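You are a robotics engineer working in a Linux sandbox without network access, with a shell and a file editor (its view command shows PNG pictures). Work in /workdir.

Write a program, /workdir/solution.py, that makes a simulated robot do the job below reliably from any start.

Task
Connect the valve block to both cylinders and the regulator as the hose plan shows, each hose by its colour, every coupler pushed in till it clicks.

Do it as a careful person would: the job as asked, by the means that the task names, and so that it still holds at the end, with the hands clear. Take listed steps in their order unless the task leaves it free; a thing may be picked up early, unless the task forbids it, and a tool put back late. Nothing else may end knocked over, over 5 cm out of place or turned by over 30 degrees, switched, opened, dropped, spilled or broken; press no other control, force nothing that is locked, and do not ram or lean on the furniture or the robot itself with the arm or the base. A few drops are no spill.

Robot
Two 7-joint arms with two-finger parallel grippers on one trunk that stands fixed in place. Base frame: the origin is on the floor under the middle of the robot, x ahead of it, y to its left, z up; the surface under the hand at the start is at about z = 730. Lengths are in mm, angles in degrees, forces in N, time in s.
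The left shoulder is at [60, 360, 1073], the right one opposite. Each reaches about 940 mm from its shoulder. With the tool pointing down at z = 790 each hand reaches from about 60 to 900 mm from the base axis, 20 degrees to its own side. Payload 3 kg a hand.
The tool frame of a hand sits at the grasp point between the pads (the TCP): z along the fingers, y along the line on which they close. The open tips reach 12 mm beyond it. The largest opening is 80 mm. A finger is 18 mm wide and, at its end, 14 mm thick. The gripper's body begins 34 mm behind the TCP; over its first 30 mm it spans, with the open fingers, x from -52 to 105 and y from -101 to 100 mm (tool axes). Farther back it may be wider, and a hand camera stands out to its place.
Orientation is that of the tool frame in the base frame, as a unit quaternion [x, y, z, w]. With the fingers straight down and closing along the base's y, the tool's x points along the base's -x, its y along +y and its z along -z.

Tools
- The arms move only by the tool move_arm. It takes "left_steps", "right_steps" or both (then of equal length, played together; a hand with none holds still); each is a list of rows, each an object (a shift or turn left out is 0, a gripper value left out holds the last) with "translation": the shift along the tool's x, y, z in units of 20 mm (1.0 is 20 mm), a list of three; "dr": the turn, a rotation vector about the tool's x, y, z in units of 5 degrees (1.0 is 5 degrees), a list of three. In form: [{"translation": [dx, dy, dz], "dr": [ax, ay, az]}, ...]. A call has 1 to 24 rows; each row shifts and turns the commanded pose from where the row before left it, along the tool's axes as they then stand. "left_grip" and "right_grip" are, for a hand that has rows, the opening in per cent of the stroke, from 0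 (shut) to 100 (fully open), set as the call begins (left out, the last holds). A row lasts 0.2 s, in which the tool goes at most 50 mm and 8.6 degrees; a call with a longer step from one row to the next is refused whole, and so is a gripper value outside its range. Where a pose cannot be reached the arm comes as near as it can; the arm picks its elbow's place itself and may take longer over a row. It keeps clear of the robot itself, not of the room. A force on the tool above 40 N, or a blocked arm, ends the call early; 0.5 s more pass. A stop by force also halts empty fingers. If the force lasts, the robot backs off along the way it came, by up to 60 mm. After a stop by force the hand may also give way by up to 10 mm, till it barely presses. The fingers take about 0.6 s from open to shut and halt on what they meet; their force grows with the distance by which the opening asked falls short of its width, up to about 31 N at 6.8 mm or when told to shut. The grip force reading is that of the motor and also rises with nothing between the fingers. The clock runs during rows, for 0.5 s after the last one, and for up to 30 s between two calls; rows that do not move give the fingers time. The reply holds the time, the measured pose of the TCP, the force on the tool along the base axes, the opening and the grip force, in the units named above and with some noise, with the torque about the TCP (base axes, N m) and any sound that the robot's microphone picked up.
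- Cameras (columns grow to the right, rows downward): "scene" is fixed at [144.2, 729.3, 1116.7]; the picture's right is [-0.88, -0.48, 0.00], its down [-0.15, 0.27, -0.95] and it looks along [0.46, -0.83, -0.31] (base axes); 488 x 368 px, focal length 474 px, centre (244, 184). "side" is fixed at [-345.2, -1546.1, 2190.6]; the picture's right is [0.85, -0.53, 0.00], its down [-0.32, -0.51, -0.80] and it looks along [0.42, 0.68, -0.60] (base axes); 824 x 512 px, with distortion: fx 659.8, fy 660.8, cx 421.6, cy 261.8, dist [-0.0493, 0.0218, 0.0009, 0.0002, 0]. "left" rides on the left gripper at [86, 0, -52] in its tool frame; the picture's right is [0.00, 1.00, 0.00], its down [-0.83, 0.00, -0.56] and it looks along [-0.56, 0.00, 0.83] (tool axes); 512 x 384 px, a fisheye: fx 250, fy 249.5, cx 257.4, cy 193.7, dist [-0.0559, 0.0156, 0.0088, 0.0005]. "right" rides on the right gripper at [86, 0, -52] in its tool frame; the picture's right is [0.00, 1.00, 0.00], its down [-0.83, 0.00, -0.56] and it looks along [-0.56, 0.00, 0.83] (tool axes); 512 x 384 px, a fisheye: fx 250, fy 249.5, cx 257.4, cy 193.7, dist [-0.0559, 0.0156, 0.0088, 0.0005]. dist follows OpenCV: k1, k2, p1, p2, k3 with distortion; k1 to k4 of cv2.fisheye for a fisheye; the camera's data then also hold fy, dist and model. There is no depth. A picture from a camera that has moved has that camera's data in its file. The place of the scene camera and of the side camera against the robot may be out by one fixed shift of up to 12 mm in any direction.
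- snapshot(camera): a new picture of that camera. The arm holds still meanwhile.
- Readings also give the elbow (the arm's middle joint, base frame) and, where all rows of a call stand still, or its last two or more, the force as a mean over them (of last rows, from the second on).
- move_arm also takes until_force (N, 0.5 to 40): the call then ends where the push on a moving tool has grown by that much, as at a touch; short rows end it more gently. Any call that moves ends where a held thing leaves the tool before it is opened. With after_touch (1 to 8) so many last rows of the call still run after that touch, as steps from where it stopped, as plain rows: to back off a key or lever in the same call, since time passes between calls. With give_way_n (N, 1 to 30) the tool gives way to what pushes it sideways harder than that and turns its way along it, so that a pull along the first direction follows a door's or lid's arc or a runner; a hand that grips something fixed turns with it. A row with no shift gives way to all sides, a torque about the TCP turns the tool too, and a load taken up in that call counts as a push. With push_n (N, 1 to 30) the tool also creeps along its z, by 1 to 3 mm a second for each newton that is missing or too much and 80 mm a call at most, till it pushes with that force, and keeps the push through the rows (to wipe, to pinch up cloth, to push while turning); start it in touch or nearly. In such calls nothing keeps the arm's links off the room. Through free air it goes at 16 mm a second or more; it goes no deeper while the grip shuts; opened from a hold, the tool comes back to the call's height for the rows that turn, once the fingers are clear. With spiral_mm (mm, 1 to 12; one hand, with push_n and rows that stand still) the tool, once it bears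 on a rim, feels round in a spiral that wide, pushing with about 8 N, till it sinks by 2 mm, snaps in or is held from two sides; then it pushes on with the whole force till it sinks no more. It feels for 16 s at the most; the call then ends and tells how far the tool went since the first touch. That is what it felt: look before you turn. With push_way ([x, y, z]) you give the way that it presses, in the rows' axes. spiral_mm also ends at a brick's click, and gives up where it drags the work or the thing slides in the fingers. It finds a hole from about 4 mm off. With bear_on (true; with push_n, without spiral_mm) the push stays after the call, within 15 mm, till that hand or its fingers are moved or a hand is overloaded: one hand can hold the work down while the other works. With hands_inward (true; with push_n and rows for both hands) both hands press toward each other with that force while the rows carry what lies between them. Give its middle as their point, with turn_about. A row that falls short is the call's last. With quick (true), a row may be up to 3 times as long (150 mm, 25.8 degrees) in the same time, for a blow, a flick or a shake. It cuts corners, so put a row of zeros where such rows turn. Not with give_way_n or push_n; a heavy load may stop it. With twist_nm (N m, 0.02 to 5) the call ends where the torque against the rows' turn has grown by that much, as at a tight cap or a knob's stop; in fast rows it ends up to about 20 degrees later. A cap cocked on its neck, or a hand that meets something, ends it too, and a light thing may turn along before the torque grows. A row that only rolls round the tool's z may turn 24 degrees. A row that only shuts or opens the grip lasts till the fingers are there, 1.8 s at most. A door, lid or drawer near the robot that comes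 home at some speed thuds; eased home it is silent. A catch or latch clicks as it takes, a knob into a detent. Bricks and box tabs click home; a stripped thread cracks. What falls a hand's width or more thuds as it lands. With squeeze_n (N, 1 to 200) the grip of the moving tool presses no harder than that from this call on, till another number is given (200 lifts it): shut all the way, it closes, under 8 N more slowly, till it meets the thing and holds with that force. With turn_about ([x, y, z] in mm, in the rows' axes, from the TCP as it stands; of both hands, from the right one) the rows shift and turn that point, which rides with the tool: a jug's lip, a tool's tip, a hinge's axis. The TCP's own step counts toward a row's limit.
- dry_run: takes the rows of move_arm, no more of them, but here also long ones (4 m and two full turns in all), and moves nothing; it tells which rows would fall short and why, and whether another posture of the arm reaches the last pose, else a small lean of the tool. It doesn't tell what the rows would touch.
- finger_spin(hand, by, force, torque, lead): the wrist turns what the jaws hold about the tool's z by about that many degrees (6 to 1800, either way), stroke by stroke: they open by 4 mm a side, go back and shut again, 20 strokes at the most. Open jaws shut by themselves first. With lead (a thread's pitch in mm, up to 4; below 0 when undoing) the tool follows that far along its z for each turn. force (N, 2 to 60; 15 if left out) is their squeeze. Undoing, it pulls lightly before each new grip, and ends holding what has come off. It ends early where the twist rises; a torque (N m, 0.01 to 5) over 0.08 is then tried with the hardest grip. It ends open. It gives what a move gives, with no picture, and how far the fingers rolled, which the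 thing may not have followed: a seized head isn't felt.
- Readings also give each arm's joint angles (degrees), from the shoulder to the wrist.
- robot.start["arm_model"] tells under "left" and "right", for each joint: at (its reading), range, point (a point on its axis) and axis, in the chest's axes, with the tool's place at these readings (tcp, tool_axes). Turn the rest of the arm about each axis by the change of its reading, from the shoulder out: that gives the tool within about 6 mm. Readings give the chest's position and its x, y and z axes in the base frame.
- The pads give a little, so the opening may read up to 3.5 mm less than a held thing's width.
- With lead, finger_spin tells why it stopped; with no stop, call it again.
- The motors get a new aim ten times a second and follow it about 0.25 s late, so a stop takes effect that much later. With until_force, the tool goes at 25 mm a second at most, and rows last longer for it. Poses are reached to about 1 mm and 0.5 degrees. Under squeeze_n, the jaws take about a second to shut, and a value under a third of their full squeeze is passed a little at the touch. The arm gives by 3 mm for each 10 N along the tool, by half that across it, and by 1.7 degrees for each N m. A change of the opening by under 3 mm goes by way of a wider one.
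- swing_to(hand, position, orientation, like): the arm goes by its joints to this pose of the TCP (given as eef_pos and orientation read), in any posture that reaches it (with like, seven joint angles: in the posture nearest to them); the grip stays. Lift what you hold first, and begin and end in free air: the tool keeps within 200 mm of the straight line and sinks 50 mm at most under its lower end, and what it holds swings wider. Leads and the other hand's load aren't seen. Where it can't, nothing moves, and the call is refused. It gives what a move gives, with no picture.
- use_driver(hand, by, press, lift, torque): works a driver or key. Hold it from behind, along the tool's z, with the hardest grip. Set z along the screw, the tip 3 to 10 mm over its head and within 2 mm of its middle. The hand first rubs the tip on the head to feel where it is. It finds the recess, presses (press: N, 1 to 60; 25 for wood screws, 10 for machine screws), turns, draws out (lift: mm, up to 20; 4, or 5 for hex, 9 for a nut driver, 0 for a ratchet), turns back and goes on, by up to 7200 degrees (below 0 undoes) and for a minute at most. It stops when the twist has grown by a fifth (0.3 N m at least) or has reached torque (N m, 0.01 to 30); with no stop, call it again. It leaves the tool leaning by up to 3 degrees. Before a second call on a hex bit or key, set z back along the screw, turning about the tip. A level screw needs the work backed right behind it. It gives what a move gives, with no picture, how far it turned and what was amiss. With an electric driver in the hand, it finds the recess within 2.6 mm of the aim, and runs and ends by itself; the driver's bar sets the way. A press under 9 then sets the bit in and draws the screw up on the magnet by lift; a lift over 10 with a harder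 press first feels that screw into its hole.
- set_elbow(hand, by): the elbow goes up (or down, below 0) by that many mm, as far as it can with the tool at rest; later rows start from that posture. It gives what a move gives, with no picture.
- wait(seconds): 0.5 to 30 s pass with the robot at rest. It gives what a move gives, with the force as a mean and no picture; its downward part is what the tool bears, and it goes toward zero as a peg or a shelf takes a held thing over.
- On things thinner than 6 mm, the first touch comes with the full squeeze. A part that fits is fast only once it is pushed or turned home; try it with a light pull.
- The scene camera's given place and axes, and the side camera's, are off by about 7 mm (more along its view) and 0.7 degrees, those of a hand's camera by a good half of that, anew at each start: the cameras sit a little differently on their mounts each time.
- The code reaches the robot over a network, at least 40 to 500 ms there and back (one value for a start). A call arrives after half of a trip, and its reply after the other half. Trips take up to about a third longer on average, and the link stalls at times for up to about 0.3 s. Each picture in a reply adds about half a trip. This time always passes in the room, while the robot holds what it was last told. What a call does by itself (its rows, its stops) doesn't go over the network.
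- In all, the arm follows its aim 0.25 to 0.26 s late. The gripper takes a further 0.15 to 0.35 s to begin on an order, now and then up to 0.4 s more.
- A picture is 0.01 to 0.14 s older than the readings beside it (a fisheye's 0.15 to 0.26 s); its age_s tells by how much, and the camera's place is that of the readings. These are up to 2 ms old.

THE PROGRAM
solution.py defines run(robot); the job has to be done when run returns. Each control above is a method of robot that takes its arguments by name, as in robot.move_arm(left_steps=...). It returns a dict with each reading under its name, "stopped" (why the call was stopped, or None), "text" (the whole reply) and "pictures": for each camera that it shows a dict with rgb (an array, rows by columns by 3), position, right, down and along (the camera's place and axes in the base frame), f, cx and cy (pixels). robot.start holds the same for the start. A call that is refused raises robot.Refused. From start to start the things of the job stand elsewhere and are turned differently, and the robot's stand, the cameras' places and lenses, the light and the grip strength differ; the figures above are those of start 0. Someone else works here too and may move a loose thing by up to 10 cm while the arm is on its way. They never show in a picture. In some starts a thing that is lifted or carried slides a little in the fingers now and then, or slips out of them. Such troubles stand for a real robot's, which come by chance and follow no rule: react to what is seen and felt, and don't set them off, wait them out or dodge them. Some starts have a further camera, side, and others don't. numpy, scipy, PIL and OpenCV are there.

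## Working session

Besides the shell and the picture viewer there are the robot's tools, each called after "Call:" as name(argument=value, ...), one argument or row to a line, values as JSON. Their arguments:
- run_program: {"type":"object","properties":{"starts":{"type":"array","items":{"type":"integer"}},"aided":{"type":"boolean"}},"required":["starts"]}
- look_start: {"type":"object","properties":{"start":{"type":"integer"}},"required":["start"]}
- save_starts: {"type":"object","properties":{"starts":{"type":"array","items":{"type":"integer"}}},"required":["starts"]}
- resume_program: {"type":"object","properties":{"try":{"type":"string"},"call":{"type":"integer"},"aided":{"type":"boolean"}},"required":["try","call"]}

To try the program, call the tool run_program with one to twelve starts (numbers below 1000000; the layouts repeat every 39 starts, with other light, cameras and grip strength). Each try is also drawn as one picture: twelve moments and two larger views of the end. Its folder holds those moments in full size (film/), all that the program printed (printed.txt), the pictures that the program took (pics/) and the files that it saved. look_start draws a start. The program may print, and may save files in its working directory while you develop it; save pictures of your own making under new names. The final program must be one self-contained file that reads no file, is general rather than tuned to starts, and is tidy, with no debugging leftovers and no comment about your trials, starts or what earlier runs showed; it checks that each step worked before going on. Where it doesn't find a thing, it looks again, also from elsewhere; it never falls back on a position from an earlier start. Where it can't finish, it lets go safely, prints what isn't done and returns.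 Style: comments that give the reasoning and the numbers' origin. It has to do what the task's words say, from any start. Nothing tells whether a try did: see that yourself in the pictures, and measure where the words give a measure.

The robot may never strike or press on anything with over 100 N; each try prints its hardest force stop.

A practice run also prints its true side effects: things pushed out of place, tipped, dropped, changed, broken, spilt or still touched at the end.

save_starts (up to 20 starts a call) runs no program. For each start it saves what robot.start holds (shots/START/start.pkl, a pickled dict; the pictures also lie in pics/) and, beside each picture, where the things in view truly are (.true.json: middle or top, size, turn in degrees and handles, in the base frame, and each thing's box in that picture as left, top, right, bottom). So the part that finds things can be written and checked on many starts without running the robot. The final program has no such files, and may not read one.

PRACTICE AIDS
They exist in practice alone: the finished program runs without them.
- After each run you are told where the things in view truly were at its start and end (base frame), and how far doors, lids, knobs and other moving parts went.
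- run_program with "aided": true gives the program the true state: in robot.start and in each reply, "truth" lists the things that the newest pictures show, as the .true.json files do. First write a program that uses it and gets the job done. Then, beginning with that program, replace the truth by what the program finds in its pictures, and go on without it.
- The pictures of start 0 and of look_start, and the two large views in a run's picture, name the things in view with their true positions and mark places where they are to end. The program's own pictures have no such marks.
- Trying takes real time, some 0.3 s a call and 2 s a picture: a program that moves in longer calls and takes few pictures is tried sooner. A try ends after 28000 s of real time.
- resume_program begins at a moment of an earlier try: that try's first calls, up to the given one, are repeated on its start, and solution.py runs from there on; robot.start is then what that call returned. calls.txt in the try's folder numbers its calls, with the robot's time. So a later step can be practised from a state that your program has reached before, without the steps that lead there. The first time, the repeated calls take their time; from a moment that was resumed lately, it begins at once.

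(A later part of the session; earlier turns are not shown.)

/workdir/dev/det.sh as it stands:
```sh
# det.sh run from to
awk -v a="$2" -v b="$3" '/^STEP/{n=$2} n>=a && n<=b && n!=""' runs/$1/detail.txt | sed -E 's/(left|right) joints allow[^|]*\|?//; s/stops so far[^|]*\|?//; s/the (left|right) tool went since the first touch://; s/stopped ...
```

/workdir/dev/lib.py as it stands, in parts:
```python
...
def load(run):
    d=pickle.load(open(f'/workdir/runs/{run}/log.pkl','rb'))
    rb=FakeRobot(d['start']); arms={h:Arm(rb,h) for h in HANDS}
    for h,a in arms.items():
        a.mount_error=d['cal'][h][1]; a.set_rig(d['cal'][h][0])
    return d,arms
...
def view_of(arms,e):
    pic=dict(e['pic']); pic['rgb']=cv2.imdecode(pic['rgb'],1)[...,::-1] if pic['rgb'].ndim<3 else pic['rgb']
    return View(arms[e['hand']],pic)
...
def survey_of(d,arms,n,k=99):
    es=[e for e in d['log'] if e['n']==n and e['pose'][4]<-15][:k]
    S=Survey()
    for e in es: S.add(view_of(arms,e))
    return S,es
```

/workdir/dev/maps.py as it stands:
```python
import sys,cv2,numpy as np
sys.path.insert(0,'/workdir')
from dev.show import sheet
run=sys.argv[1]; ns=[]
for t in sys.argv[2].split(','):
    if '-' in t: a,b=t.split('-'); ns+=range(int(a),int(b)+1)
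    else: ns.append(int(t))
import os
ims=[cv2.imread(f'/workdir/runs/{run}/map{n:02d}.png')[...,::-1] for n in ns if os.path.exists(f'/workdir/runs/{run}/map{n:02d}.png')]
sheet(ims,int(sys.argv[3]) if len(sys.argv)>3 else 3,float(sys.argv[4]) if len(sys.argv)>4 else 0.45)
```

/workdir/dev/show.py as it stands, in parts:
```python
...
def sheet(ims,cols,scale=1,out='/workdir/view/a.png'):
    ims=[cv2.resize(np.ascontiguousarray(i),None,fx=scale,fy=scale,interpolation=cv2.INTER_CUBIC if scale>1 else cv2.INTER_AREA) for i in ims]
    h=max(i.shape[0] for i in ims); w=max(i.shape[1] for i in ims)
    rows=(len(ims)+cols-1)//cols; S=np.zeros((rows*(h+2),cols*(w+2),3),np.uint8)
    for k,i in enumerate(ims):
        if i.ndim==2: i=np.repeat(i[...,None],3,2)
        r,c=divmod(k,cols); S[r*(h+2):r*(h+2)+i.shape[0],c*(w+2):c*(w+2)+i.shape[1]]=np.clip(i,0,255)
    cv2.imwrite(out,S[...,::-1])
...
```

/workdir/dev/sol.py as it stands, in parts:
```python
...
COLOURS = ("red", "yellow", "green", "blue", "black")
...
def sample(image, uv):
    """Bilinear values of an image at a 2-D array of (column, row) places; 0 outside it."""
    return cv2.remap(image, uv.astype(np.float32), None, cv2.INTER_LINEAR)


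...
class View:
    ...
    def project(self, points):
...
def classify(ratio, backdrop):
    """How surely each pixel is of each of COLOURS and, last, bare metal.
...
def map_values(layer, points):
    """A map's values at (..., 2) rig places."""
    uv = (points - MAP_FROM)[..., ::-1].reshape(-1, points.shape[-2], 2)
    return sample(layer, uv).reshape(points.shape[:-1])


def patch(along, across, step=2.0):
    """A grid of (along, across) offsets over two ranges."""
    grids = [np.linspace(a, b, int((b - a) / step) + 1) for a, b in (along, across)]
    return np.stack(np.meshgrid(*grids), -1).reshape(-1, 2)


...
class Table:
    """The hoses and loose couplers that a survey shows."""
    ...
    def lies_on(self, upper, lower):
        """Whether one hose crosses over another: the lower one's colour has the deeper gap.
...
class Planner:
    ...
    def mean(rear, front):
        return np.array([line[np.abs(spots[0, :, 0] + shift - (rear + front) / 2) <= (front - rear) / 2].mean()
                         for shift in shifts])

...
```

Call:
run_program(
  starts=[40,49,67,21,23,37],
)

```text
start 40: the program ran to its end; ended at 1408 s after 722 calls; force stops 1, the hardest at 40 N; side effects: none; picture: runs/017_start40/film.png
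truly, at the start (base frame, mm): red air hose middle [555.0, 71.0, 734.0]; red coupler middle [551.0, 328.0, 737.0], turned 5.0 degrees; red coupler middle [525.0, -183.0, 737.0], turned 168.0 degrees; yellow air hose middle [503.0, 81.0, 734.0]; yellow coupler middle [517.0, 338.0, 737.0], turned -3.0 degrees; yellow coupler middle [489.0, -176.0, 737.0], turned 177.0 degrees; green air hose middle [645.0, 13.0, 734.0]; green coupler middle [640.0, 271.0, 737.0], turned 1.0 degrees; green coupler middle [651.0, -244.0, 737.0], turned -179.0 degrees; black air hose middle [582.0, -104.0, 737.0]; black coupler middle [536.0, 148.0, 737.0], turned 18.0 degrees; black coupler middle [597.0, -360.0, 737.0], turned -179.0 degrees; blue air hose middle [588.0, -35.0, 737.0]; blue coupler middle [573.0, 223.0, 737.0], turned 4.0 degrees; blue coupler middle [605.0, -291.0, 737.0], turned -175.0 degrees; hose plan middle [880.0, -2.0, 898.0], turned -91.0 degrees
truly, at the end (base frame, mm): red air hose middle [567.0, 174.0, 754.0]; red coupler middle [699.0, 221.0, 775.0], turned -90.0 degrees; red coupler middle [698.0, 111.0, 775.0], turned -90.0 degrees; yellow air hose middle [572.0, -29.0, 754.0]; yellow coupler middle [698.0, 71.0, 775.0], turned -90.0 degrees; yellow coupler middle [698.0, -139.0, 775.0], turned -89.0 degrees; green air hose middle [588.0, 189.0, 751.0]; green coupler middle [699.0, 341.0, 775.0], turned -90.0 degrees; green coupler middle [698.0, 31.0, 775.0], turned -90.0 degrees; black air hose middle [577.0, -133.0, 752.0]; black coupler middle [698.0, -9.0, 775.0], turned -90.0 degrees; black coupler middle [698.0, -259.0, 775.0], turned -91.0 degrees; blue air hose middle [589.0, -211.0, 757.0]; blue coupler middle [698.0, -49.0, 775.0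], turned -90.0 degrees; blue coupler middle [698.0, -374.0, 775.0], turned -90.0 degrees; steel rest block middle [270.0, -770.0, 772.0], turned -90.0 degrees
0sy 1sy 2sk shift black: something lies under the fingers
3sk shift black: something lies under the fingers
4sk shift black: something lies under the fingers
5sk shift black: something lies under the fingers
6sk shift black: something lies under the fingers
7sk shift black: something lies under the fingers
8sk 9sb 10sb 11sr 12rg shift green: the fingers didn't close on it alone
13sg 14rg 15pg+[-1,0,1] 16pg+[0,0,-1] 17pr+[-1,0,0] 18sr 19pr+[0,0,1] 20sb 21pb+[-1,0,0] 22pb+[2,0,0] 23pk+[-1,0,0] 24sk 25pk+[0,0,1] 26py+[-1,0,1] 27py+[-1,0,0] c0:0.5 c1:0.0 c2:0.0 c3:0.5 c4:0.5 c5:0.0 c6:-0.5 c7:0.5 c8:-0.5 c9:0.0

start 49: the program ran to its end; ended at 1382 s after 723 calls; force stops 1, the hardest at 40 N; side effects: none; picture: runs/017_start49/film.png
truly, at the start (base frame, mm): red air hose middle [630.0, 33.0, 734.0]; red coupler middle [573.0, 283.0, 737.0], turned 10.0 degrees; red coupler middle [696.0, -216.0, 742.0], turned -165.0 degrees; yellow air hose middle [472.0, -164.0, 734.0]; yellow coupler middle [436.0, 91.0, 737.0], turned 8.0 degrees; yellow coupler middle [508.0, -419.0, 737.0], turned -172.0 degrees; green air hose middle [679.0, -106.0, 734.0]; green coupler middle [616.0, 140.0, 737.0], turned 21.0 degrees; green coupler middle [665.0, -354.0, 737.0], turned 163.0 degrees; black air hose middle [614.0, -159.0, 735.0]; black coupler middle [694.0, 86.0, 738.0], turned -18.0 degrees; black coupler middle [547.0, -408.0, 737.0], turned 169.0 degrees; blue air hose middle [608.0, -63.0, 744.0]; blue coupler middle [643.0, 180.0, 740.0], turned -42.0 degrees; blue coupler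 middle [689.0, -295.0, 744.0], turned -143.0 degrees; hose plan middle [886.0, -14.0, 898.0], turned -95.0 degrees
truly, at the end (base frame, mm): red air hose middle [567.0, 112.0, 758.0]; red coupler middle [698.0, 171.0, 775.0], turned 90.0 degrees; red coupler middle [698.0, 61.0, 775.0], turned 91.0 degrees; yellow air hose middle [572.0, -78.0, 754.0]; yellow coupler middle [698.0, 21.0, 775.0], turned -90.0 degrees; yellow coupler middle [698.0, -189.0, 775.0], turned -90.0 degrees; green air hose middle [589.0, 137.0, 754.0]; green coupler middle [698.0, 291.0, 775.0], turned -90.0 degrees; green coupler middle [698.0, -19.0, 775.0], turned -90.0 degrees; black air hose middle [577.0, -179.0, 751.0]; black coupler middle [698.0, -59.0, 775.0], turned -90.0 degrees; black coupler middle [698.0, -309.0, 775.0], turned -90.0 degrees; blue air hose middle [591.0, -264.0, 759.0]; blue coupler middle [698.0, -99.0, 775.0], turned 89.0 degrees; blue coupler middle [698.0, -424.0, 774.0], turned 93.0 degrees; steel rest block middle [270.0, -820.0, 772.0], turned -90.0 degrees
shift yellow: the fingers didn't close on it alone
0sy 1sy 2sy 3rb 4sb shift blue: the fingers didn't close on it alone
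5sb 6sb 7sb 8sk 9sk 10sr 11sr 12sr 13rg 14sg 15pg+[0,-1,0] 16pg+[0,-1,0] 17prNO[-4,-1,-6]+[3,-1,1] 18pr+[0,-1,0] 19pk+[-2,-1,0] plug black: it is another hose's coupler
c8:None c8:None 20pk 21pk+[-1,-1,0] 22pb+[2,-1,1] 23sb 24pbNO[-5,-2,2]+[-1,-1,-3] 25py+[2,-1,0] 26sy 27py+[-1,-1,0] c0:0.5 c1:0.0 c2:0.0 c3:1.0 c4:0.5 c5:0.0 c6:0.5 c7:0.5 c8:0.0 c9:1.5

start 67: the program ran to its end; ended at 1193 s after 623 calls; force stops 1, the hardest at 40 N; side effects: none; picture: runs/017_start67/film.png
truly, at the start (base frame, mm): red air hose middle [546.0, 37.0, 734.0]; red coupler middle [498.0, 284.0, 737.0], turned 2.0 degrees; red coupler middle [668.0, -185.0, 742.0], turned -138.0 degrees; yellow air hose middle [454.0, -30.0, 734.0]; yellow coupler middle [487.0, 225.0, 737.0], turned -7.0 degrees; yellow coupler middle [422.0, -286.0, 737.0], turned 173.0 degrees; green air hose middle [655.0, -60.0, 734.0]; green coupler middle [681.0, 196.0, 737.0], turned -10.0 degrees; green coupler middle [635.0, -317.0, 737.0], turned 175.0 degrees; black air hose middle [512.0, -152.0, 735.0]; black coupler middle [559.0, 90.0, 738.0], turned -26.0 degrees; black coupler middle [558.0, -399.0, 737.0], turned -161.0 degrees; blue air hose middle [680.0, -143.0, 734.0]; blue coupler middle [710.0, 113.0, 737.0], turned -6.0 degrees; blue coupler middle [661.0, -400.0, 737.0], turned 178.0 degrees
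truly, at the end (base frame, mm): red air hose middle [567.0, 126.0, 754.0]; red coupler middle [699.0, 171.0, 775.0], turned -90.0 degrees; red coupler middle [699.0, 61.0, 775.0], turned -90.0 degrees; yellow air hose middle [572.0, -79.0, 753.0]; yellow coupler middle [698.0, 21.0, 775.0], turned -90.0 degrees; yellow coupler middle [698.0, -189.0, 775.0], turned -91.0 degrees; green air hose middle [588.0, 138.0, 751.0]; green coupler middle [699.0, 291.0, 775.0], turned -90.0 degrees; green coupler middle [698.0, -19.0, 775.0], turned -90.0 degrees; black air hose middle [577.0, -180.0, 751.0]; black coupler middle [698.0, -59.0, 775.0], turned -90.0 degrees; black coupler middle [698.0, -309.0, 774.0], turned -90.0 degrees; blue air hose middle [591.0, -261.0, 752.0]; blue coupler middle [698.0, -100.0, 775.0], turned -89.0 degrees; blue coupler middle [698.0, -424.0, 775.0], turned -90.0 degrees; steel rest block middle [270.0, -820.0, 772.0], turned -90.0 degrees
0sy 1sy 2sk 3sk 4sr 5sr 6rg 7sg 8sg 9rb 10sb 11pb+[0,0,0] 12pb+[3,-1,0] 13pg+[0,0,0] 14sg 15pg+[3,0,0] 16pr+[1,0,0] 17pr+[1,0,1] 18pk+[0,0,0] plug black: it is another hose's coupler
c8:None c8:None 19pk 20pk+[0,0,0] 21py+[-1,0,0] 22sy 23py+[1,0,-1] c0:0.0 c1:0.5 c2:0.0 c3:0.5 c4:0.0 c5:0.0 c6:0.5 c7:-0.5 c8:1.5 c9:0.0

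start 21: the program ran to its end; ended at 1274 s after 714 calls; force stops 1, the hardest at 40 N; side effects: none; picture: runs/017_start21/film.png
truly, at the start (base frame, mm): red air hose middle [687.0, 40.0, 735.0]; red coupler middle [665.0, 297.0, 737.0], turned 7.0 degrees; red coupler middle [695.0, -217.0, 737.0], turned -179.0 degrees; yellow air hose middle [453.0, -132.0, 734.0]; yellow coupler middle [467.0, 125.0, 737.0], turned -3.0 degrees; yellow coupler middle [439.0, -389.0, 737.0], turned 177.0 degrees; green air hose middle [634.0, -180.0, 734.0]; green coupler middle [624.0, 77.0, 737.0], turned 2.0 degrees; green coupler middle [644.0, -438.0, 737.0], turned -178.0 degrees; black air hose middle [541.0, -249.0, 734.0]; black coupler middle [519.0, 8.0, 737.0], turned 5.0 degrees; black coupler middle [564.0, -506.0, 737.0], turned -175.0 degrees; blue air hose middle [668.0, -21.0, 734.0]; blue coupler middle [701.0, 234.0, 737.0], turned -11.0 degrees; blue coupler middle [671.0, -278.0, 737.0], turned -173.0 degrees; hose plan middle [902.0, -12.0, 898.0], turned -93.0 degrees
truly, at the end (base frame, mm): red air hose middle [567.0, 62.0, 755.0]; red coupler middle [698.0, 121.0, 775.0], turned 90.0 degrees; red coupler middle [698.0, 11.0, 774.0], turned 92.0 degrees; yellow air hose middle [572.0, -126.0, 757.0]; yellow coupler middle [698.0, -29.0, 775.0], turned -90.0 degrees; yellow coupler middle [698.0, -239.0, 775.0], turned -91.0 degrees; green air hose middle [586.0, 89.0, 761.0]; green coupler middle [698.0, 241.0, 775.0], turned -90.0 degrees; green coupler middle [698.0, -69.0, 775.0], turned -90.0 degrees; black air hose middle [577.0, -229.0, 752.0]; black coupler middle [698.0, -109.0, 775.0], turned -90.0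 degrees; black coupler middle [698.0, -359.0, 775.0], turned -91.0 degrees; blue air hose middle [592.0, -308.0, 753.0]; blue coupler middle [698.0, -149.0, 775.0], turned -90.0 degrees; blue coupler middle [698.0, -474.0, 775.0], turned -90.0 degrees; steel rest block middle [270.0, -870.0, 772.0], turned -90.0 degrees
0sy 1sy 2sk 3sk 4rg 5sg 6sg 7sr 8sr 9sr 10sr 11rb 12rb 13sb 14pb+[2,0,0] 15sb 16pb+[0,0,0] 17prNO[-4,0,-3]+[1,0,0] 18sr 19pr+[-1,1,-2] 20pg+[0,1,0] 21pg+[0,1,0] 22pk+[-1,0,0] 23pk+[0,0,0] 24py+[0,0,1] 25sy 26py+[0,0,1] c0:-0.5 c1:-0.5 c2:1.0 c3:1.5 c4:1.5 c5:1.0 c6:1.0 c7:1.0 c8:0.0 c9:0.0

start 23: the program ran to its end; ended at 1485 s after 680 calls; force stops 2, the hardest at 40 N; side effects: none; picture: runs/017_start23/film.png
truly, at the start (base frame, mm): red air hose middle [614.0, 30.0, 734.0]; red coupler middle [617.0, 287.0, 737.0], turned -2.0 degrees; red coupler middle [613.0, -228.0, 737.0], turned 180.0 degrees; yellow air hose middle [480.0, 35.0, 734.0]; yellow coupler middle [488.0, 292.0, 737.0], turned -1.0 degrees; yellow coupler middle [465.0, -222.0, 737.0], turned 179.0 degrees; green air hose middle [662.0, -114.0, 734.0]; green coupler middle [660.0, 141.0, 737.0], turned -7.0 degrees; green coupler middle [691.0, -369.0, 737.0], turned -175.0 degrees; black air hose middle [487.0, -3.0, 735.0]; black coupler middle [425.0, 247.0, 737.0], turned 17.0 degrees; black coupler middle [552.0, -252.0, 737.0], turned -162.0 degrees; blue air hose middle [665.0, -63.0, 735.0]; blue coupler middle [677.0, 193.0, 737.0], turned 6.0 degrees; blue coupler middle [627.0, -318.0, 737.0], turned 171.0 degrees; hose plan middle [909.0, -83.0, 898.0], turned -89.0 degrees
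truly, at the end (base frame, mm): red air hose middle [567.0, 125.0, 754.0]; red coupler middle [698.0, 171.0, 775.0], turned -90.0 degrees; red coupler middle [698.0, 61.0, 775.0], turned -90.0 degrees; yellow air hose middle [572.0, -79.0, 753.0]; yellow coupler middle [698.0, 21.0, 775.0], turned -90.0 degrees; yellow coupler middle [698.0, -189.0, 775.0], turned -90.0 degrees; green air hose middle [589.0, 139.0, 751.0]; green coupler middle [699.0, 291.0, 775.0], turned -90.0 degrees; green coupler middle [698.0, -19.0, 775.0], turned -90.0 degrees; black air hose middle [576.0, -180.0, 755.0]; black coupler middle [698.0, -59.0, 775.0], turned -90.0 degrees; black coupler middle [698.0, -309.0, 775.0], turned -90.0 degrees; blue air hose middle [592.0, -264.0, 756.0]; blue coupler middle [698.0, -99.0, 775.0], turned 90.0 degrees; blue coupler middle [698.0, -424.0, 775.0], turned 90.0 degrees; steel rest block middle [270.0, -820.0, 772.0], turned -90.0 degrees
0sk 1sk 2sy 3sy 4sr 5sr 6rb 7sb 8sb 9rg 10sg 11pg+[-1,0,0] 12pg+[1,0,0] 13pbNO[-1,-1,1]+[3,0,-4] 14sb 15pb+[0,0,0] 16pr+[-1,0,0] 17pr+[0,0,1] 18py+[2,0,0] shift yellow: something lies under the fingers
19sy 20sy 21sy 22py+[1,0,0] 23pk+[1,0,2] 24sk 25pkNO[-2,0,-2]+[2,0,-1] c0:0.0 c1:0.5 c2:0.5 c3:0.5 c4:0.5 c5:0.0 c6:-0.5 c7:0.5 c8:0.0 c9:0.0

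start 37: the program ran to its end; ended at 1362 s after 653 calls; force stops 2, the hardest at 40 N; side effects: none; picture: runs/017_start37/film.png
truly, at the start (base frame, mm): red air hose middle [734.0, 3.0, 734.0]; red coupler middle [747.0, 261.0, 737.0], turned -3.0 degrees; red coupler middle [723.0, -254.0, 737.0], turned 178.0 degrees; yellow air hose middle [489.0, -153.0, 734.0]; yellow coupler middle [455.0, 102.0, 737.0], turned 8.0 degrees; yellow coupler middle [523.0, -409.0, 737.0], turned -172.0 degrees; green air hose middle [695.0, -76.0, 735.0]; green coupler middle [689.0, 180.0, 737.0], turned 4.0 degrees; green coupler middle [645.0, -323.0, 738.0], turned 156.0 degrees; black air hose middle [540.0, -166.0, 734.0]; black coupler middle [506.0, 89.0, 737.0], turned 8.0 degrees; black coupler middle [574.0, -422.0, 737.0], turned -172.0 degrees; blue air hose middle [684.0, -230.0, 734.0]; blue coupler middle [628.0, 21.0, 737.0], turned 8.0 degrees; blue coupler middle [734.0, -481.0, 737.0], turned -175.0 degrees
truly, at the end (base frame, mm): red air hose middle [617.0, 21.0, 752.0]; red coupler middle [748.0, 71.0, 775.0], turned -90.0 degrees; red coupler middle [748.0, -39.0, 775.0], turned -90.0 degrees; yellow air hose middle [622.0, -177.0, 756.0]; yellow coupler middle [748.0, -79.0, 775.0], turned -90.0 degrees; yellow coupler middle [749.0, -289.0, 775.0], turned -90.0 degrees; green air hose middle [637.0, 38.0, 760.0]; green coupler middle [748.0, 191.0, 775.0], turned -89.0 degrees; green coupler middle [748.0, -119.0, 775.0], turned -90.0 degrees; black air hose middle [627.0, -280.0, 752.0]; black coupler middle [748.0, -159.0, 775.0], turned -90.0 degrees; black coupler middle [748.0, -409.0, 775.0], turned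 -91.0 degrees; blue air hose middle [640.0, -363.0, 756.0]; blue coupler middle [748.0, -199.0, 775.0], turned 90.0 degrees; blue coupler middle [748.0, -524.0, 775.0], turned 86.0 degrees
shift yellow: the fingers didn't close on it alone
0sy 1sy 2sy 3sk 4sk 5sg 6sg 7sb 8sb 9rr 10sr 11sb 12sr 13rr 14sr 15pr+[1,0,0] 16pr+[1,0,1] 17pb+[0,0,0] 18pb+[3,0,0] 19pg+[0,0,0] 20pg+[0,0,2] 21pk+[2,0,0] 22pk+[0,0,0] 23py+[-1,0,1] 24py+[0,0,0] c0:0.0 c1:0.0 c2:0.0 c3:0.0 c4:0.0 c5:0.0 c6:-0.5 c7:0.5 c8:-0.5 c9:-0.5
```

```bash
cd /workdir; cp solution.py old/sol_017.py; for s in 40 49 67 21 23 37; do echo == $s; awk '/^STEP/{st=$0} /stops so far: [0-9]+/{match($0,/stops so far: [0-9]+/); c=substr($0,RSTART+14,RLENGTH-14); if(c!=last){print st; print prev; print $0; last=c}} {prev=$0}' runs/017_start$s/detail.txt | sed -E 's/(left|right) joints allow[^|]*\|?//' | cut -c1-330; done
```

```text
== 40
STEP 13 shift green left None [-106, -33, 12, -75, 0, 0] [-196, -43, 12, -98, 0, 0]
     707.8 l 4 {'until_force': 3} None [-106.0, -32.9, 12.3, -74.7, 0.2, -0.0] F [-0.6, -0.4, 0.9] w 18.1 j [33, 47, 1, 100, -1, 33, -41] 
     708.9 l 4 {} 0 [-106.0, -32.7, 12.3, -74.7, -0.0, 0.0] F [-0.7, 0.1, 4.0] w 11.4 j [33, 47, 1, 100, -1, 33, -40]  stops so far: 1, the hardest at 40 N | stopped in row 1 (left hand): the force on the tool passed its limit at 40 N (the readings are from after the stop); the commanded pose is now the measured one
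== 49
STEP 0 shift yellow right None [-274, 108, 12, 98, 0, 0] [-410, 76, 12, 114, 0, 0]
     76.1 r 4 {'until_force': 3} None [-273.2, 108.4, 12.5, 98.1, -0.0, 0.0] F [0.1, -1.0, 0.4] w 26.0 j [24, 44, 25, 114, -36, 30, -24] 
     77.4 r 4 {} 0 [-273.1, 108.3, 12.8, 97.9, -0.0, -0.2] F [0.2, -0.9, 2.6] w 23.0 j [24, 44, 24, 114, -36, 30, -24]  stops so far: 1, the hardest at 40 N | stopped in row 1 (right hand): the force on the tool passed its limit at 40 N (the readings are from after the stop); the commanded pose is now the measured one
== 67
STEP 19 plug black right 8 [-360, -359, 14, -117, 15, 0] [-20, -290, 52, 0, 15, 0]
     937.5 r 6 {'until_force': 5} None [-359.8, -358.0, 16.2, -117.2, 15.0, 0.0] F [-0.9, -0.3, -0.5] w 25.6 j [-125, -26, 145, 164, 42, 7, 97] 
     939.0 r 4 {'until_force': 3} None [-360.6, -358.9, 14.5, -117.2, 15.0, 0.0] F [-0.4, 0.6, 0.7] w 25.6 j [-123, -28, 144, 163, 49, 9, 91]  stops so far: 1, the hardest at 40 N | stopped in row 4 (right hand): the force on the tool passed its limit at 40 N (the readings are from after the stop); the commanded pose is now the 
== 21
STEP 19 plug red left 2 [-233, -109, 14, -69, 15, 0] [-20, 80, 52, 0, 15, 0]
     898.1 l 6 {'until_force': 5} None [-233.1, -108.2, 15.9, -68.9, 15.1, 0.2] F [-0.8, -0.5, -0.1] w 25.9 j [39, 49, 12, 104, -14, 14, -10] 
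     899.3 l 4 {'until_force': 3} None [-233.6, -107.4, 14.2, -68.9, 15.1, 0.2] F [-1.1, 0.8, 0.8] w 25.9 j [39, 49, 12, 104, -14, 14, -10]  stops so far: 1, the hardest at 40 N | stopped in row 4 (left hand): the force on the tool passed its limit at 40 N (the readings are from after the stop); the commanded pose is now the mea
== 23
STEP 6 rake blue right None [-53, -216, 15, 0, 22, 0] [-145, -216, 15, 0, 22, 0]
     444.7 r 5 {'until_force': 5} None [-53.6, -215.7, 17.6, -0.1, 21.9, -0.1] F [-0.7, -0.1, -0.2] w 0.0 j [21, 42, -10, 123, -8, -6, 23] 
     446.6 r 4 {'until_force': 3} None [-53.5, -215.8, 14.7, -0.1, 21.8, -0.1] F [0.3, -0.6, 0.5] w 14.0 j [21, 42, -10, 123, -8, -6, 23]  stops so far: 1, the hardest at 40 N | stopped in row 4 (right hand): the force on the tool passed its limit at 40 N (the readings are from after the stop); the commanded pose is now the meas
STEP 13 plug blue right 9 [-258, -246, 14, -81, 15, 0] [-20, -405, 52, 0, 15, 0]
     769.0 r 4 {'until_force': 3} None [-257.3, -245.6, 14.4, -81.5, 15.0, 0.0] F [-0.3, 0.4, 1.5] w 26.2 j [73, 38, -41, 147, 45, 15, 73]  stops so far: 1, the hardest at 40 N
     770.4 r 4 {} 0 [-257.5, -245.2, 14.4, -81.5, 15.0, 0.0] F [-1.0, -0.2, 3.9] w 16.0 j [73, 38, -41, 147, 45, 15, 73]  stops so far: 2, the hardest at 40 N | stopped in row 1 (right hand): the force on the tool passed its limit at 40 N (the readings are from after the stop); the commanded pose is now the measured one
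== 37
STEP 0 shift yellow right None [-237, -288, 12, 97, 0, 0] [-410, -290, 12, 78, 0, 0]
     73.8 r 4 {'until_force': 3} None [-236.6, -287.4, 12.5, 97.0, -0.4, -0.1] F [-0.9, 0.6, 2.1] w 26.2 j [-22, 30, 11, 139, -28, 13, -82] 
     74.9 r 4 {} 0 [-237.1, -287.7, 12.6, 97.1, -0.2, -0.1] F [-1.9, -0.1, 7.2] w 21.3 j [-22, 30, 11, 139, -28, 13, -82]  stops so far: 1, the hardest at 40 N | stopped in row 1 (right hand): the force on the tool passed its limit at 40 N (the readings are from after the stop); the commanded pose is now the measured one
STEP 10 shift red left None [-94, 288, 12, -130, 0, 0] [-201, 299, 12, -69, 0, 0]
     528.1 l 4 {'until_force': 3} None [-93.9, 287.7, 12.2, -129.6, -0.4, 0.0] F [0.0, 1.0, 2.4] w 17.9 j [5, 46, 12, 104, -18, 32, -100]  stops so far: 1, the hardest at 40 N
     529.2 l 4 {} 0 [-94.8, 288.3, 12.6, -129.6, -0.3, -0.0] F [-0.5, -0.1, 5.5] w 6.9 j [5, 46, 13, 104, -18, 32, -101]  stops so far: 2, the hardest at 40 N | stopped in row 1 (left hand): the force on the tool passed its limit at 40 N (the readings are from after the stop); the commanded pose is now the measured one
```

```bash
cd /workdir; bash dev/det.sh 017_start40 3 4 170 | grep -v "^plan"; python dev/maps.py 017_start40 2-15 4 0.4
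```

```text
STEP 3 shift black right [-174, 96, 12, 84, 0, 0] [-365, 150, 12, 90, 0, 0]
268.4 r 13 26.0 [-173.8, 97.2, 126.3, 84.0, 0.2, -0.2] F [-0.0, -0.3, -0.6] w 26.5 j [27, 40, 22, 96, -19, 48, -27] 
270.0 r 5 [-173.5, 97.0, 43.0, 84.1, 0.2, -0.2] F [0.2, 0.1, 0.9] w 26.5 j [29, 50, 19, 93, -22, 41, -26] 
270.8 r 1 [-173.4, 96.6, 42.6, 84.1, 0.2, -0.2] F [0.1, -0.1, 0.2] w 26.5 j [29, 50, 19, 93, -22, 41, -26] 
272.8 r 6 {'until_force': 5} [-174.5, 97.2, 23.8, 84.1, 0.2, -0.2] F [-0.5, 0.6, 2.0] w 26.5 j [30, 52, 18, 92, -23, 39, -25]  stop6 touch
273.9 r 2 {'until_force': 5} [-174.1, 97.4, 23.7, 84.1, 0.2, -0.3] F [0.2, 0.2, 1.2] w 26.5 j [30, 52, 18, 92, -23, 39, -25]  stop2 touch
275.3 r 3 32.5 [-175.2, 96.9, 23.6, 84.1, 0.3, -0.3] F [-0.5, 0.5, 2.6] w 32.1 j [30, 52, 18, 93, -23, 39, -25] 
276.5 r 3 [-174.6, 97.0, 47.2, 84.1, 0.2, -0.3] F [0.5, -0.2, -0.2] w 32.5 j [29, 49, 19, 94, -22, 41, -26] 
277.9 r 4 [-174.5, 95.1, 147.8, 84.1, 0.2, -0.2] F [0.2, -0.9, 0.1] w 32.5 j [26, 38, 22, 96, -18, 49, -28] 
281.8 r 16 [-78.9, -270.5, 258.5, 0.1, -20.3, 0.1] F [-0.2, -0.3, 0.1] w 32.5 j [7, 23, 4, 97, 2, 80, 10] 
284.7 r 8 [-287.9, -271.2, 258.4, 0.1, -20.3, 0.1] F [-0.7, -0.2, -0.2] w 32.5 j [9, -11, 6, 141, 7, 69, 12] 
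288.4 l 12 [-291.3, 208.9, 261.4, -0.3, -20.1, -0.3] F [0.3, -0.7, 0.0] w 22.6 j [6, -12, 10, 142, 8, 70, 11] 
291.4 l 8 [-82.1, 205.6, 260.3, -0.3, -20.1, -0.3] F [0.6, -0.2, 0.1] w 22.6 j [5, 22, 7, 98, 2, 80, 11] 
292.2 l 1 [-79.1, 211.1, 260.5, -0.3, -19.7, -0.1] F [-0.0, 0.5, 0.3] w 22.6 j [4, 22, 7, 98, 1, 79, 11] 
298.8 l 12 [-369.6, 570.3, 369.5, -0.1, 0.1, -0.1] F [-0.9, -0.0, -0.1] w 22.6 j [-19, -35, -20, 146, -12, 68, -30] 
302.0 r 13 [-112.3, 96.8, 146.4, 0.2, -20.3, 0.0] F [0.6, 0.3, 0.2] w 32.5 j [31, 58, 14, 56, 2, 82, 40] 
STEP 4 shift black right [-174, 96, 12, 84, 0, 0] [-365, 148, 12, 90, 0, 0]
308.3 r 13 26.0 [-172.4, 96.5, 122.7, 84.3, -0.0, 0.3] F [-0.4, 0.7, 0.9] w 26.1 j [25, 42, 24, 95, -21, 48, -27] 
309.9 r 5 [-173.3, 95.3, 40.8, 84.1, 0.1, 0.4] F [-0.2, -0.4, 0.3] w 26.1 j [28, 50, 20, 93, -24, 42, -25] 
310.7 r 1 [-173.6, 96.7, 40.8, 84.1, 0.1, 0.4] F [-0.1, -0.2, -0.4] w 26.1 j [28, 50, 20, 93, -24, 42, -25] 
311.5 r 1 [-173.6, 96.8, 41.9, 84.1, 0.1, 0.4] F [-0.0, -1.2, 0.1] w 26.1 j [28, 50, 20, 93, -23, 42, -25] 
313.3 r 6 {'until_force': 5} [-173.8, 97.1, 23.7, 84.1, -0.0, 0.3] F [0.3, -0.7, 1.3] w 26.1 j [28, 52, 20, 92, -24, 40, -25]  stop6 touch
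314.4 r 2 {'until_force': 5} [-173.5, 97.2, 23.6, 84.1, -0.0, 0.3] F [-0.2, 0.0, 3.1] w 26.1 j [28, 52, 20, 92, -24, 40, -25]  stop2 touch
316.1 r 3 32.1 [-174.7, 97.3, 23.8, 84.2, 0.2, 0.2] F [-0.3, 0.5, 3.1] w 32.3 j [28, 52, 20, 92, -24, 40, -25] 
317.3 r 3 [-173.8, 97.9, 46.8, 84.1, -0.0, 0.3] F [0.4, -0.5, -0.7] w 32.5 j [28, 50, 21, 93, -23, 42, -25] 
318.7 r 4 [-174.0, 97.4, 148.9, 84.1, 0.1, 0.3] F [0.2, 0.5, -0.3] w 32.5 j [25, 39, 24, 95, -19, 50, -27] 
322.5 r 16 [-81.7, -270.1, 258.8, -0.0, -19.9, -0.1] F [-0.1, -0.4, -0.1] w 32.5 j [6, 22, 6, 98, 2, 79, 11] 
325.5 r 8 [-290.8, -270.8, 261.3, -0.2, -20.0, -0.1] F [-0.6, -0.2, -0.0] w 32.5 j [8, -12, 8, 142, 7, 70, 12] 
330.0 l 12 [-289.2, 211.1, 261.1, -0.1, -19.9, -0.3] F [-0.1, -0.4, -0.1] w 22.6 j [3, -12, 12, 142, 8, 70, 10] 
333.0 l 8 [-80.7, 210.8, 261.8, -0.1, -19.9, -0.1] F [0.4, 0.2, 0.2] w 22.6 j [2, 22, 10, 98, 0, 80, 12] 
338.8 l 12 [-368.1, 568.6, 367.3, -0.3, 0.2, -0.3] F [-1.4, 0.4, -0.3] w 22.6 j [-21, -34, -17, 146, -10, 67, -32] 
342.0 r 13 [-114.6, 93.6, 150.0, -0.0, -20.1, -0.1] F [0.4, 0.7, 0.0] w 32.5 j [30, 57, 15, 58, 0, 81, 40] 
```

View /workdir/view/a.png

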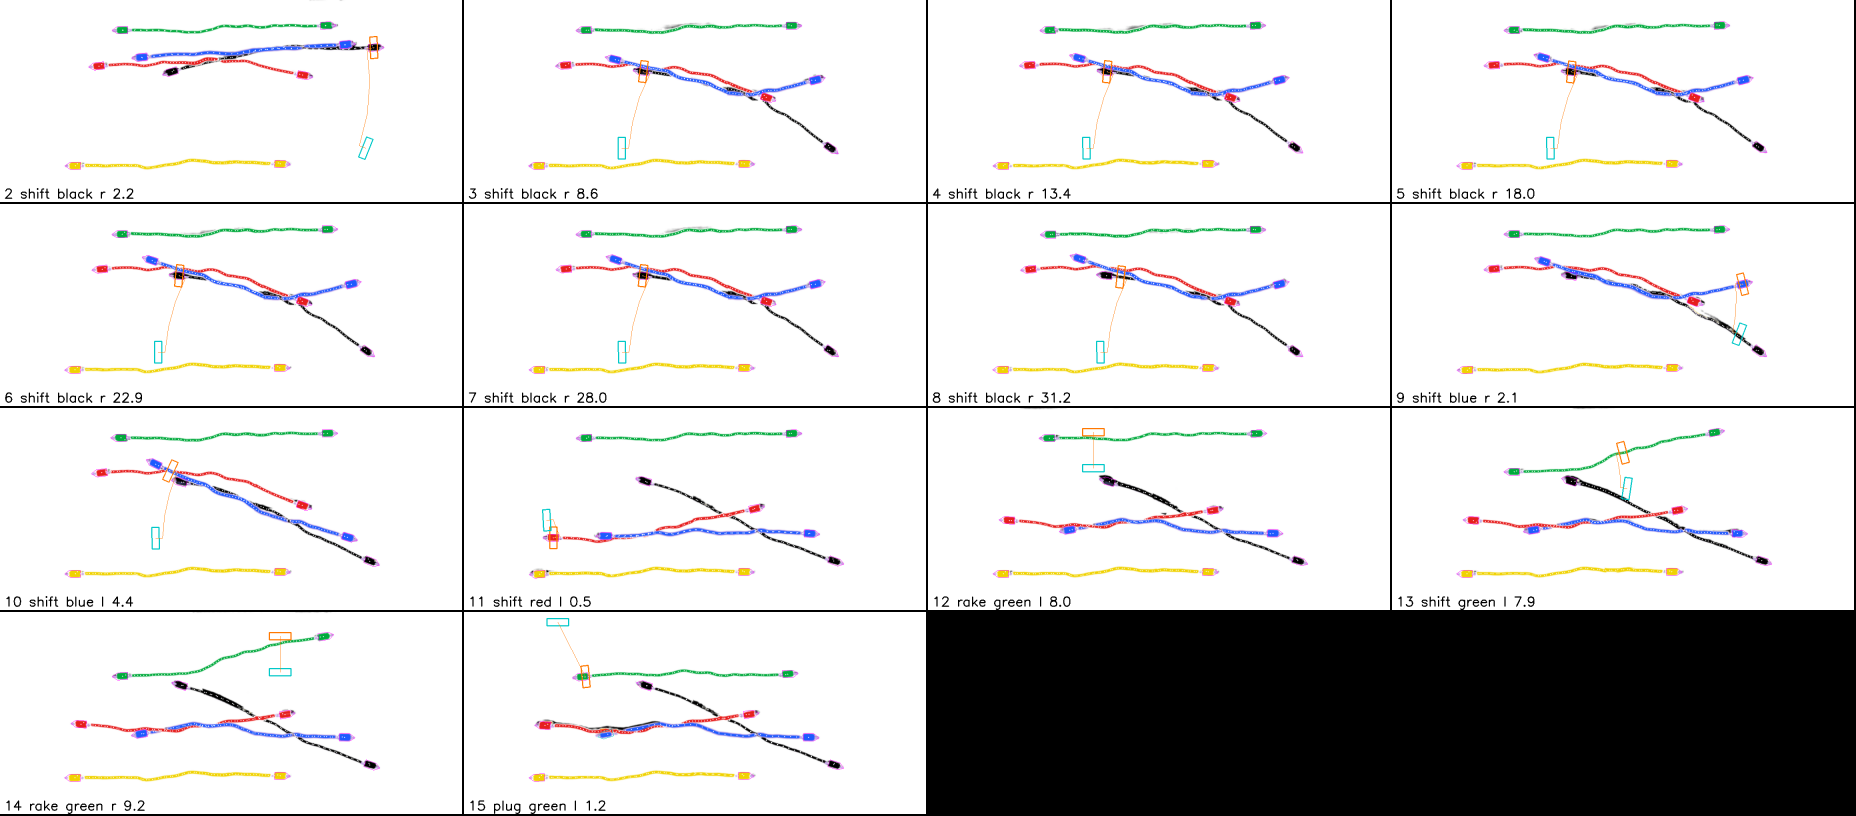

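```bash
cd /workdir; cat > dev/t36.py <<'E'
from dev.lib import *
from dev.show import sheet
ims=[]
for s in (40,49,67,21,23,37):
    d,arms=load(f'017_start{s}')
    for e in d['log']:
        if 12<e['width']<18 and e['pose'][4]>-10:
            v=view_of(arms,e); a=v.arm
            spots = np.insert(patch((-33, -24), (-3, 3), 1), 2, -4.5, 1)
            uv=v.project(e['pose'][:3] + spots)
            ratio = sample(v.rgb, uv[None]) / e['table']
            sh = classify(ratio.astype(np.float32), 1.0)[0, :, :4].mean(0)
            im=np.ascontiguousarray(v.rgb.astype(np.uint8))
            lo,hi=uv.min(0).astype(int),uv.max(0).astype(int); cv2.rectangle(im,tuple(lo.tolist()),tuple(hi.tolist()),(255,255,255),1)
            im=np.ascontiguousarray(im[90:270,190:330]); cv2.putText(im,f"{s}.{e['n']} {sh.argmax()} {sh.max():.2f}",(2,12),0,.42,(255,255,255))
            ims.append(im)
sheet(ims,13,1)
E
python -m dev.t36; cp view/a.png view/a1.png
cat > dev/t37.py <<'E'
from dev.lib import *
from dev.show import sheet
from itertools import combinations
ims=[]
def over(T,a,b):
    runs=[ndimage.zoom(T.hoses[c][0].run[6:-5,:2],(5,1),order=1) for c in (a,b)]
    if min(map(len,runs))==0: return None
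    near=np.linalg.norm(runs[0][:,None]-runs[1],axis=-1)<2
    if not near.any(): return None
    return [round(float(map_values(T.layers[c],run[None,close]).mean()),2) for c,run,close in zip((a,b),runs,(near.any(1),near.any(0)))]
for run in ['017_start%d'%s for s in (40,49,67,21,23,37)]+['014_start%d'%s for s in (3,31,33)]:
    d,arms=load(run); S,es=survey_of(d,arms,0,4); T=Table(S,d['plan'],es[0]['filled'])
    print(run,[(COLOURS[a][:3],COLOURS[b][:3],over(T,a,b),int(T.lies_on(a,b)),int(T.lies_on(b,a))) for a,b in combinations(T.hoses,2) if over(T,a,b) or T.lies_on(a,b) or T.lies_on(b,a)])
    L=np.dstack(T.layers); im=np.clip(255*(1-L.sum(-1,keepdims=True)),0,255)+L@PAL
    ims.append(im[::-1,::-1][:300,150:1050])
sheet(ims,2,1)
E
python -m dev.t37
```

```text
017_start40 [('red', 'bla', [0.12, 0.42], 0, 1), ('blu', 'bla', [0.92, 0.05], 0, 1)]
017_start49 [('red', 'blu', [0.0, 1.0], 0, 1), ('red', 'bla', [0.02, 0.42], 0, 1), ('gre', 'bla', [0.04, 0.66], 0, 1), ('blu', 'bla', [1.0, 0.0], 1, 0)]
017_start67 [('red', 'gre', [0.95, 0.0], 1, 0), ('red', 'bla', [0.04, 0.16], 0, 1)]
017_start21 [('red', 'blu', [1.0, 0.0], 1, 0)]
017_start23 [('yel', 'bla', [0.9, 0.0], 0, 1), ('gre', 'blu', [0.0, 1.0], 0, 1)]
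017_start37 [('gre', 'blu', [0.99, 0.08], 1, 0)]
014_start3 [('red', 'gre', [0.0, 0.85], 0, 1), ('gre', 'blu', [0.97, 0.08], 1, 0), ('gre', 'bla', [1.0, 0.0], 1, 0)]
014_start31 [('gre', 'blu', [1.0, 0.02], 1, 0), ('gre', 'bla', [0.26, 0.22], 0, 1)]
014_start33 [('red', 'gre', [0.0, 1.0], 0, 1), ('red', 'blu', [1.0, 0.0], 1, 0), ('yel', 'bla', [0.11, 0.36], 0, 1), ('gre', 'blu', [0.0, 1.0], 0, 1)]
```

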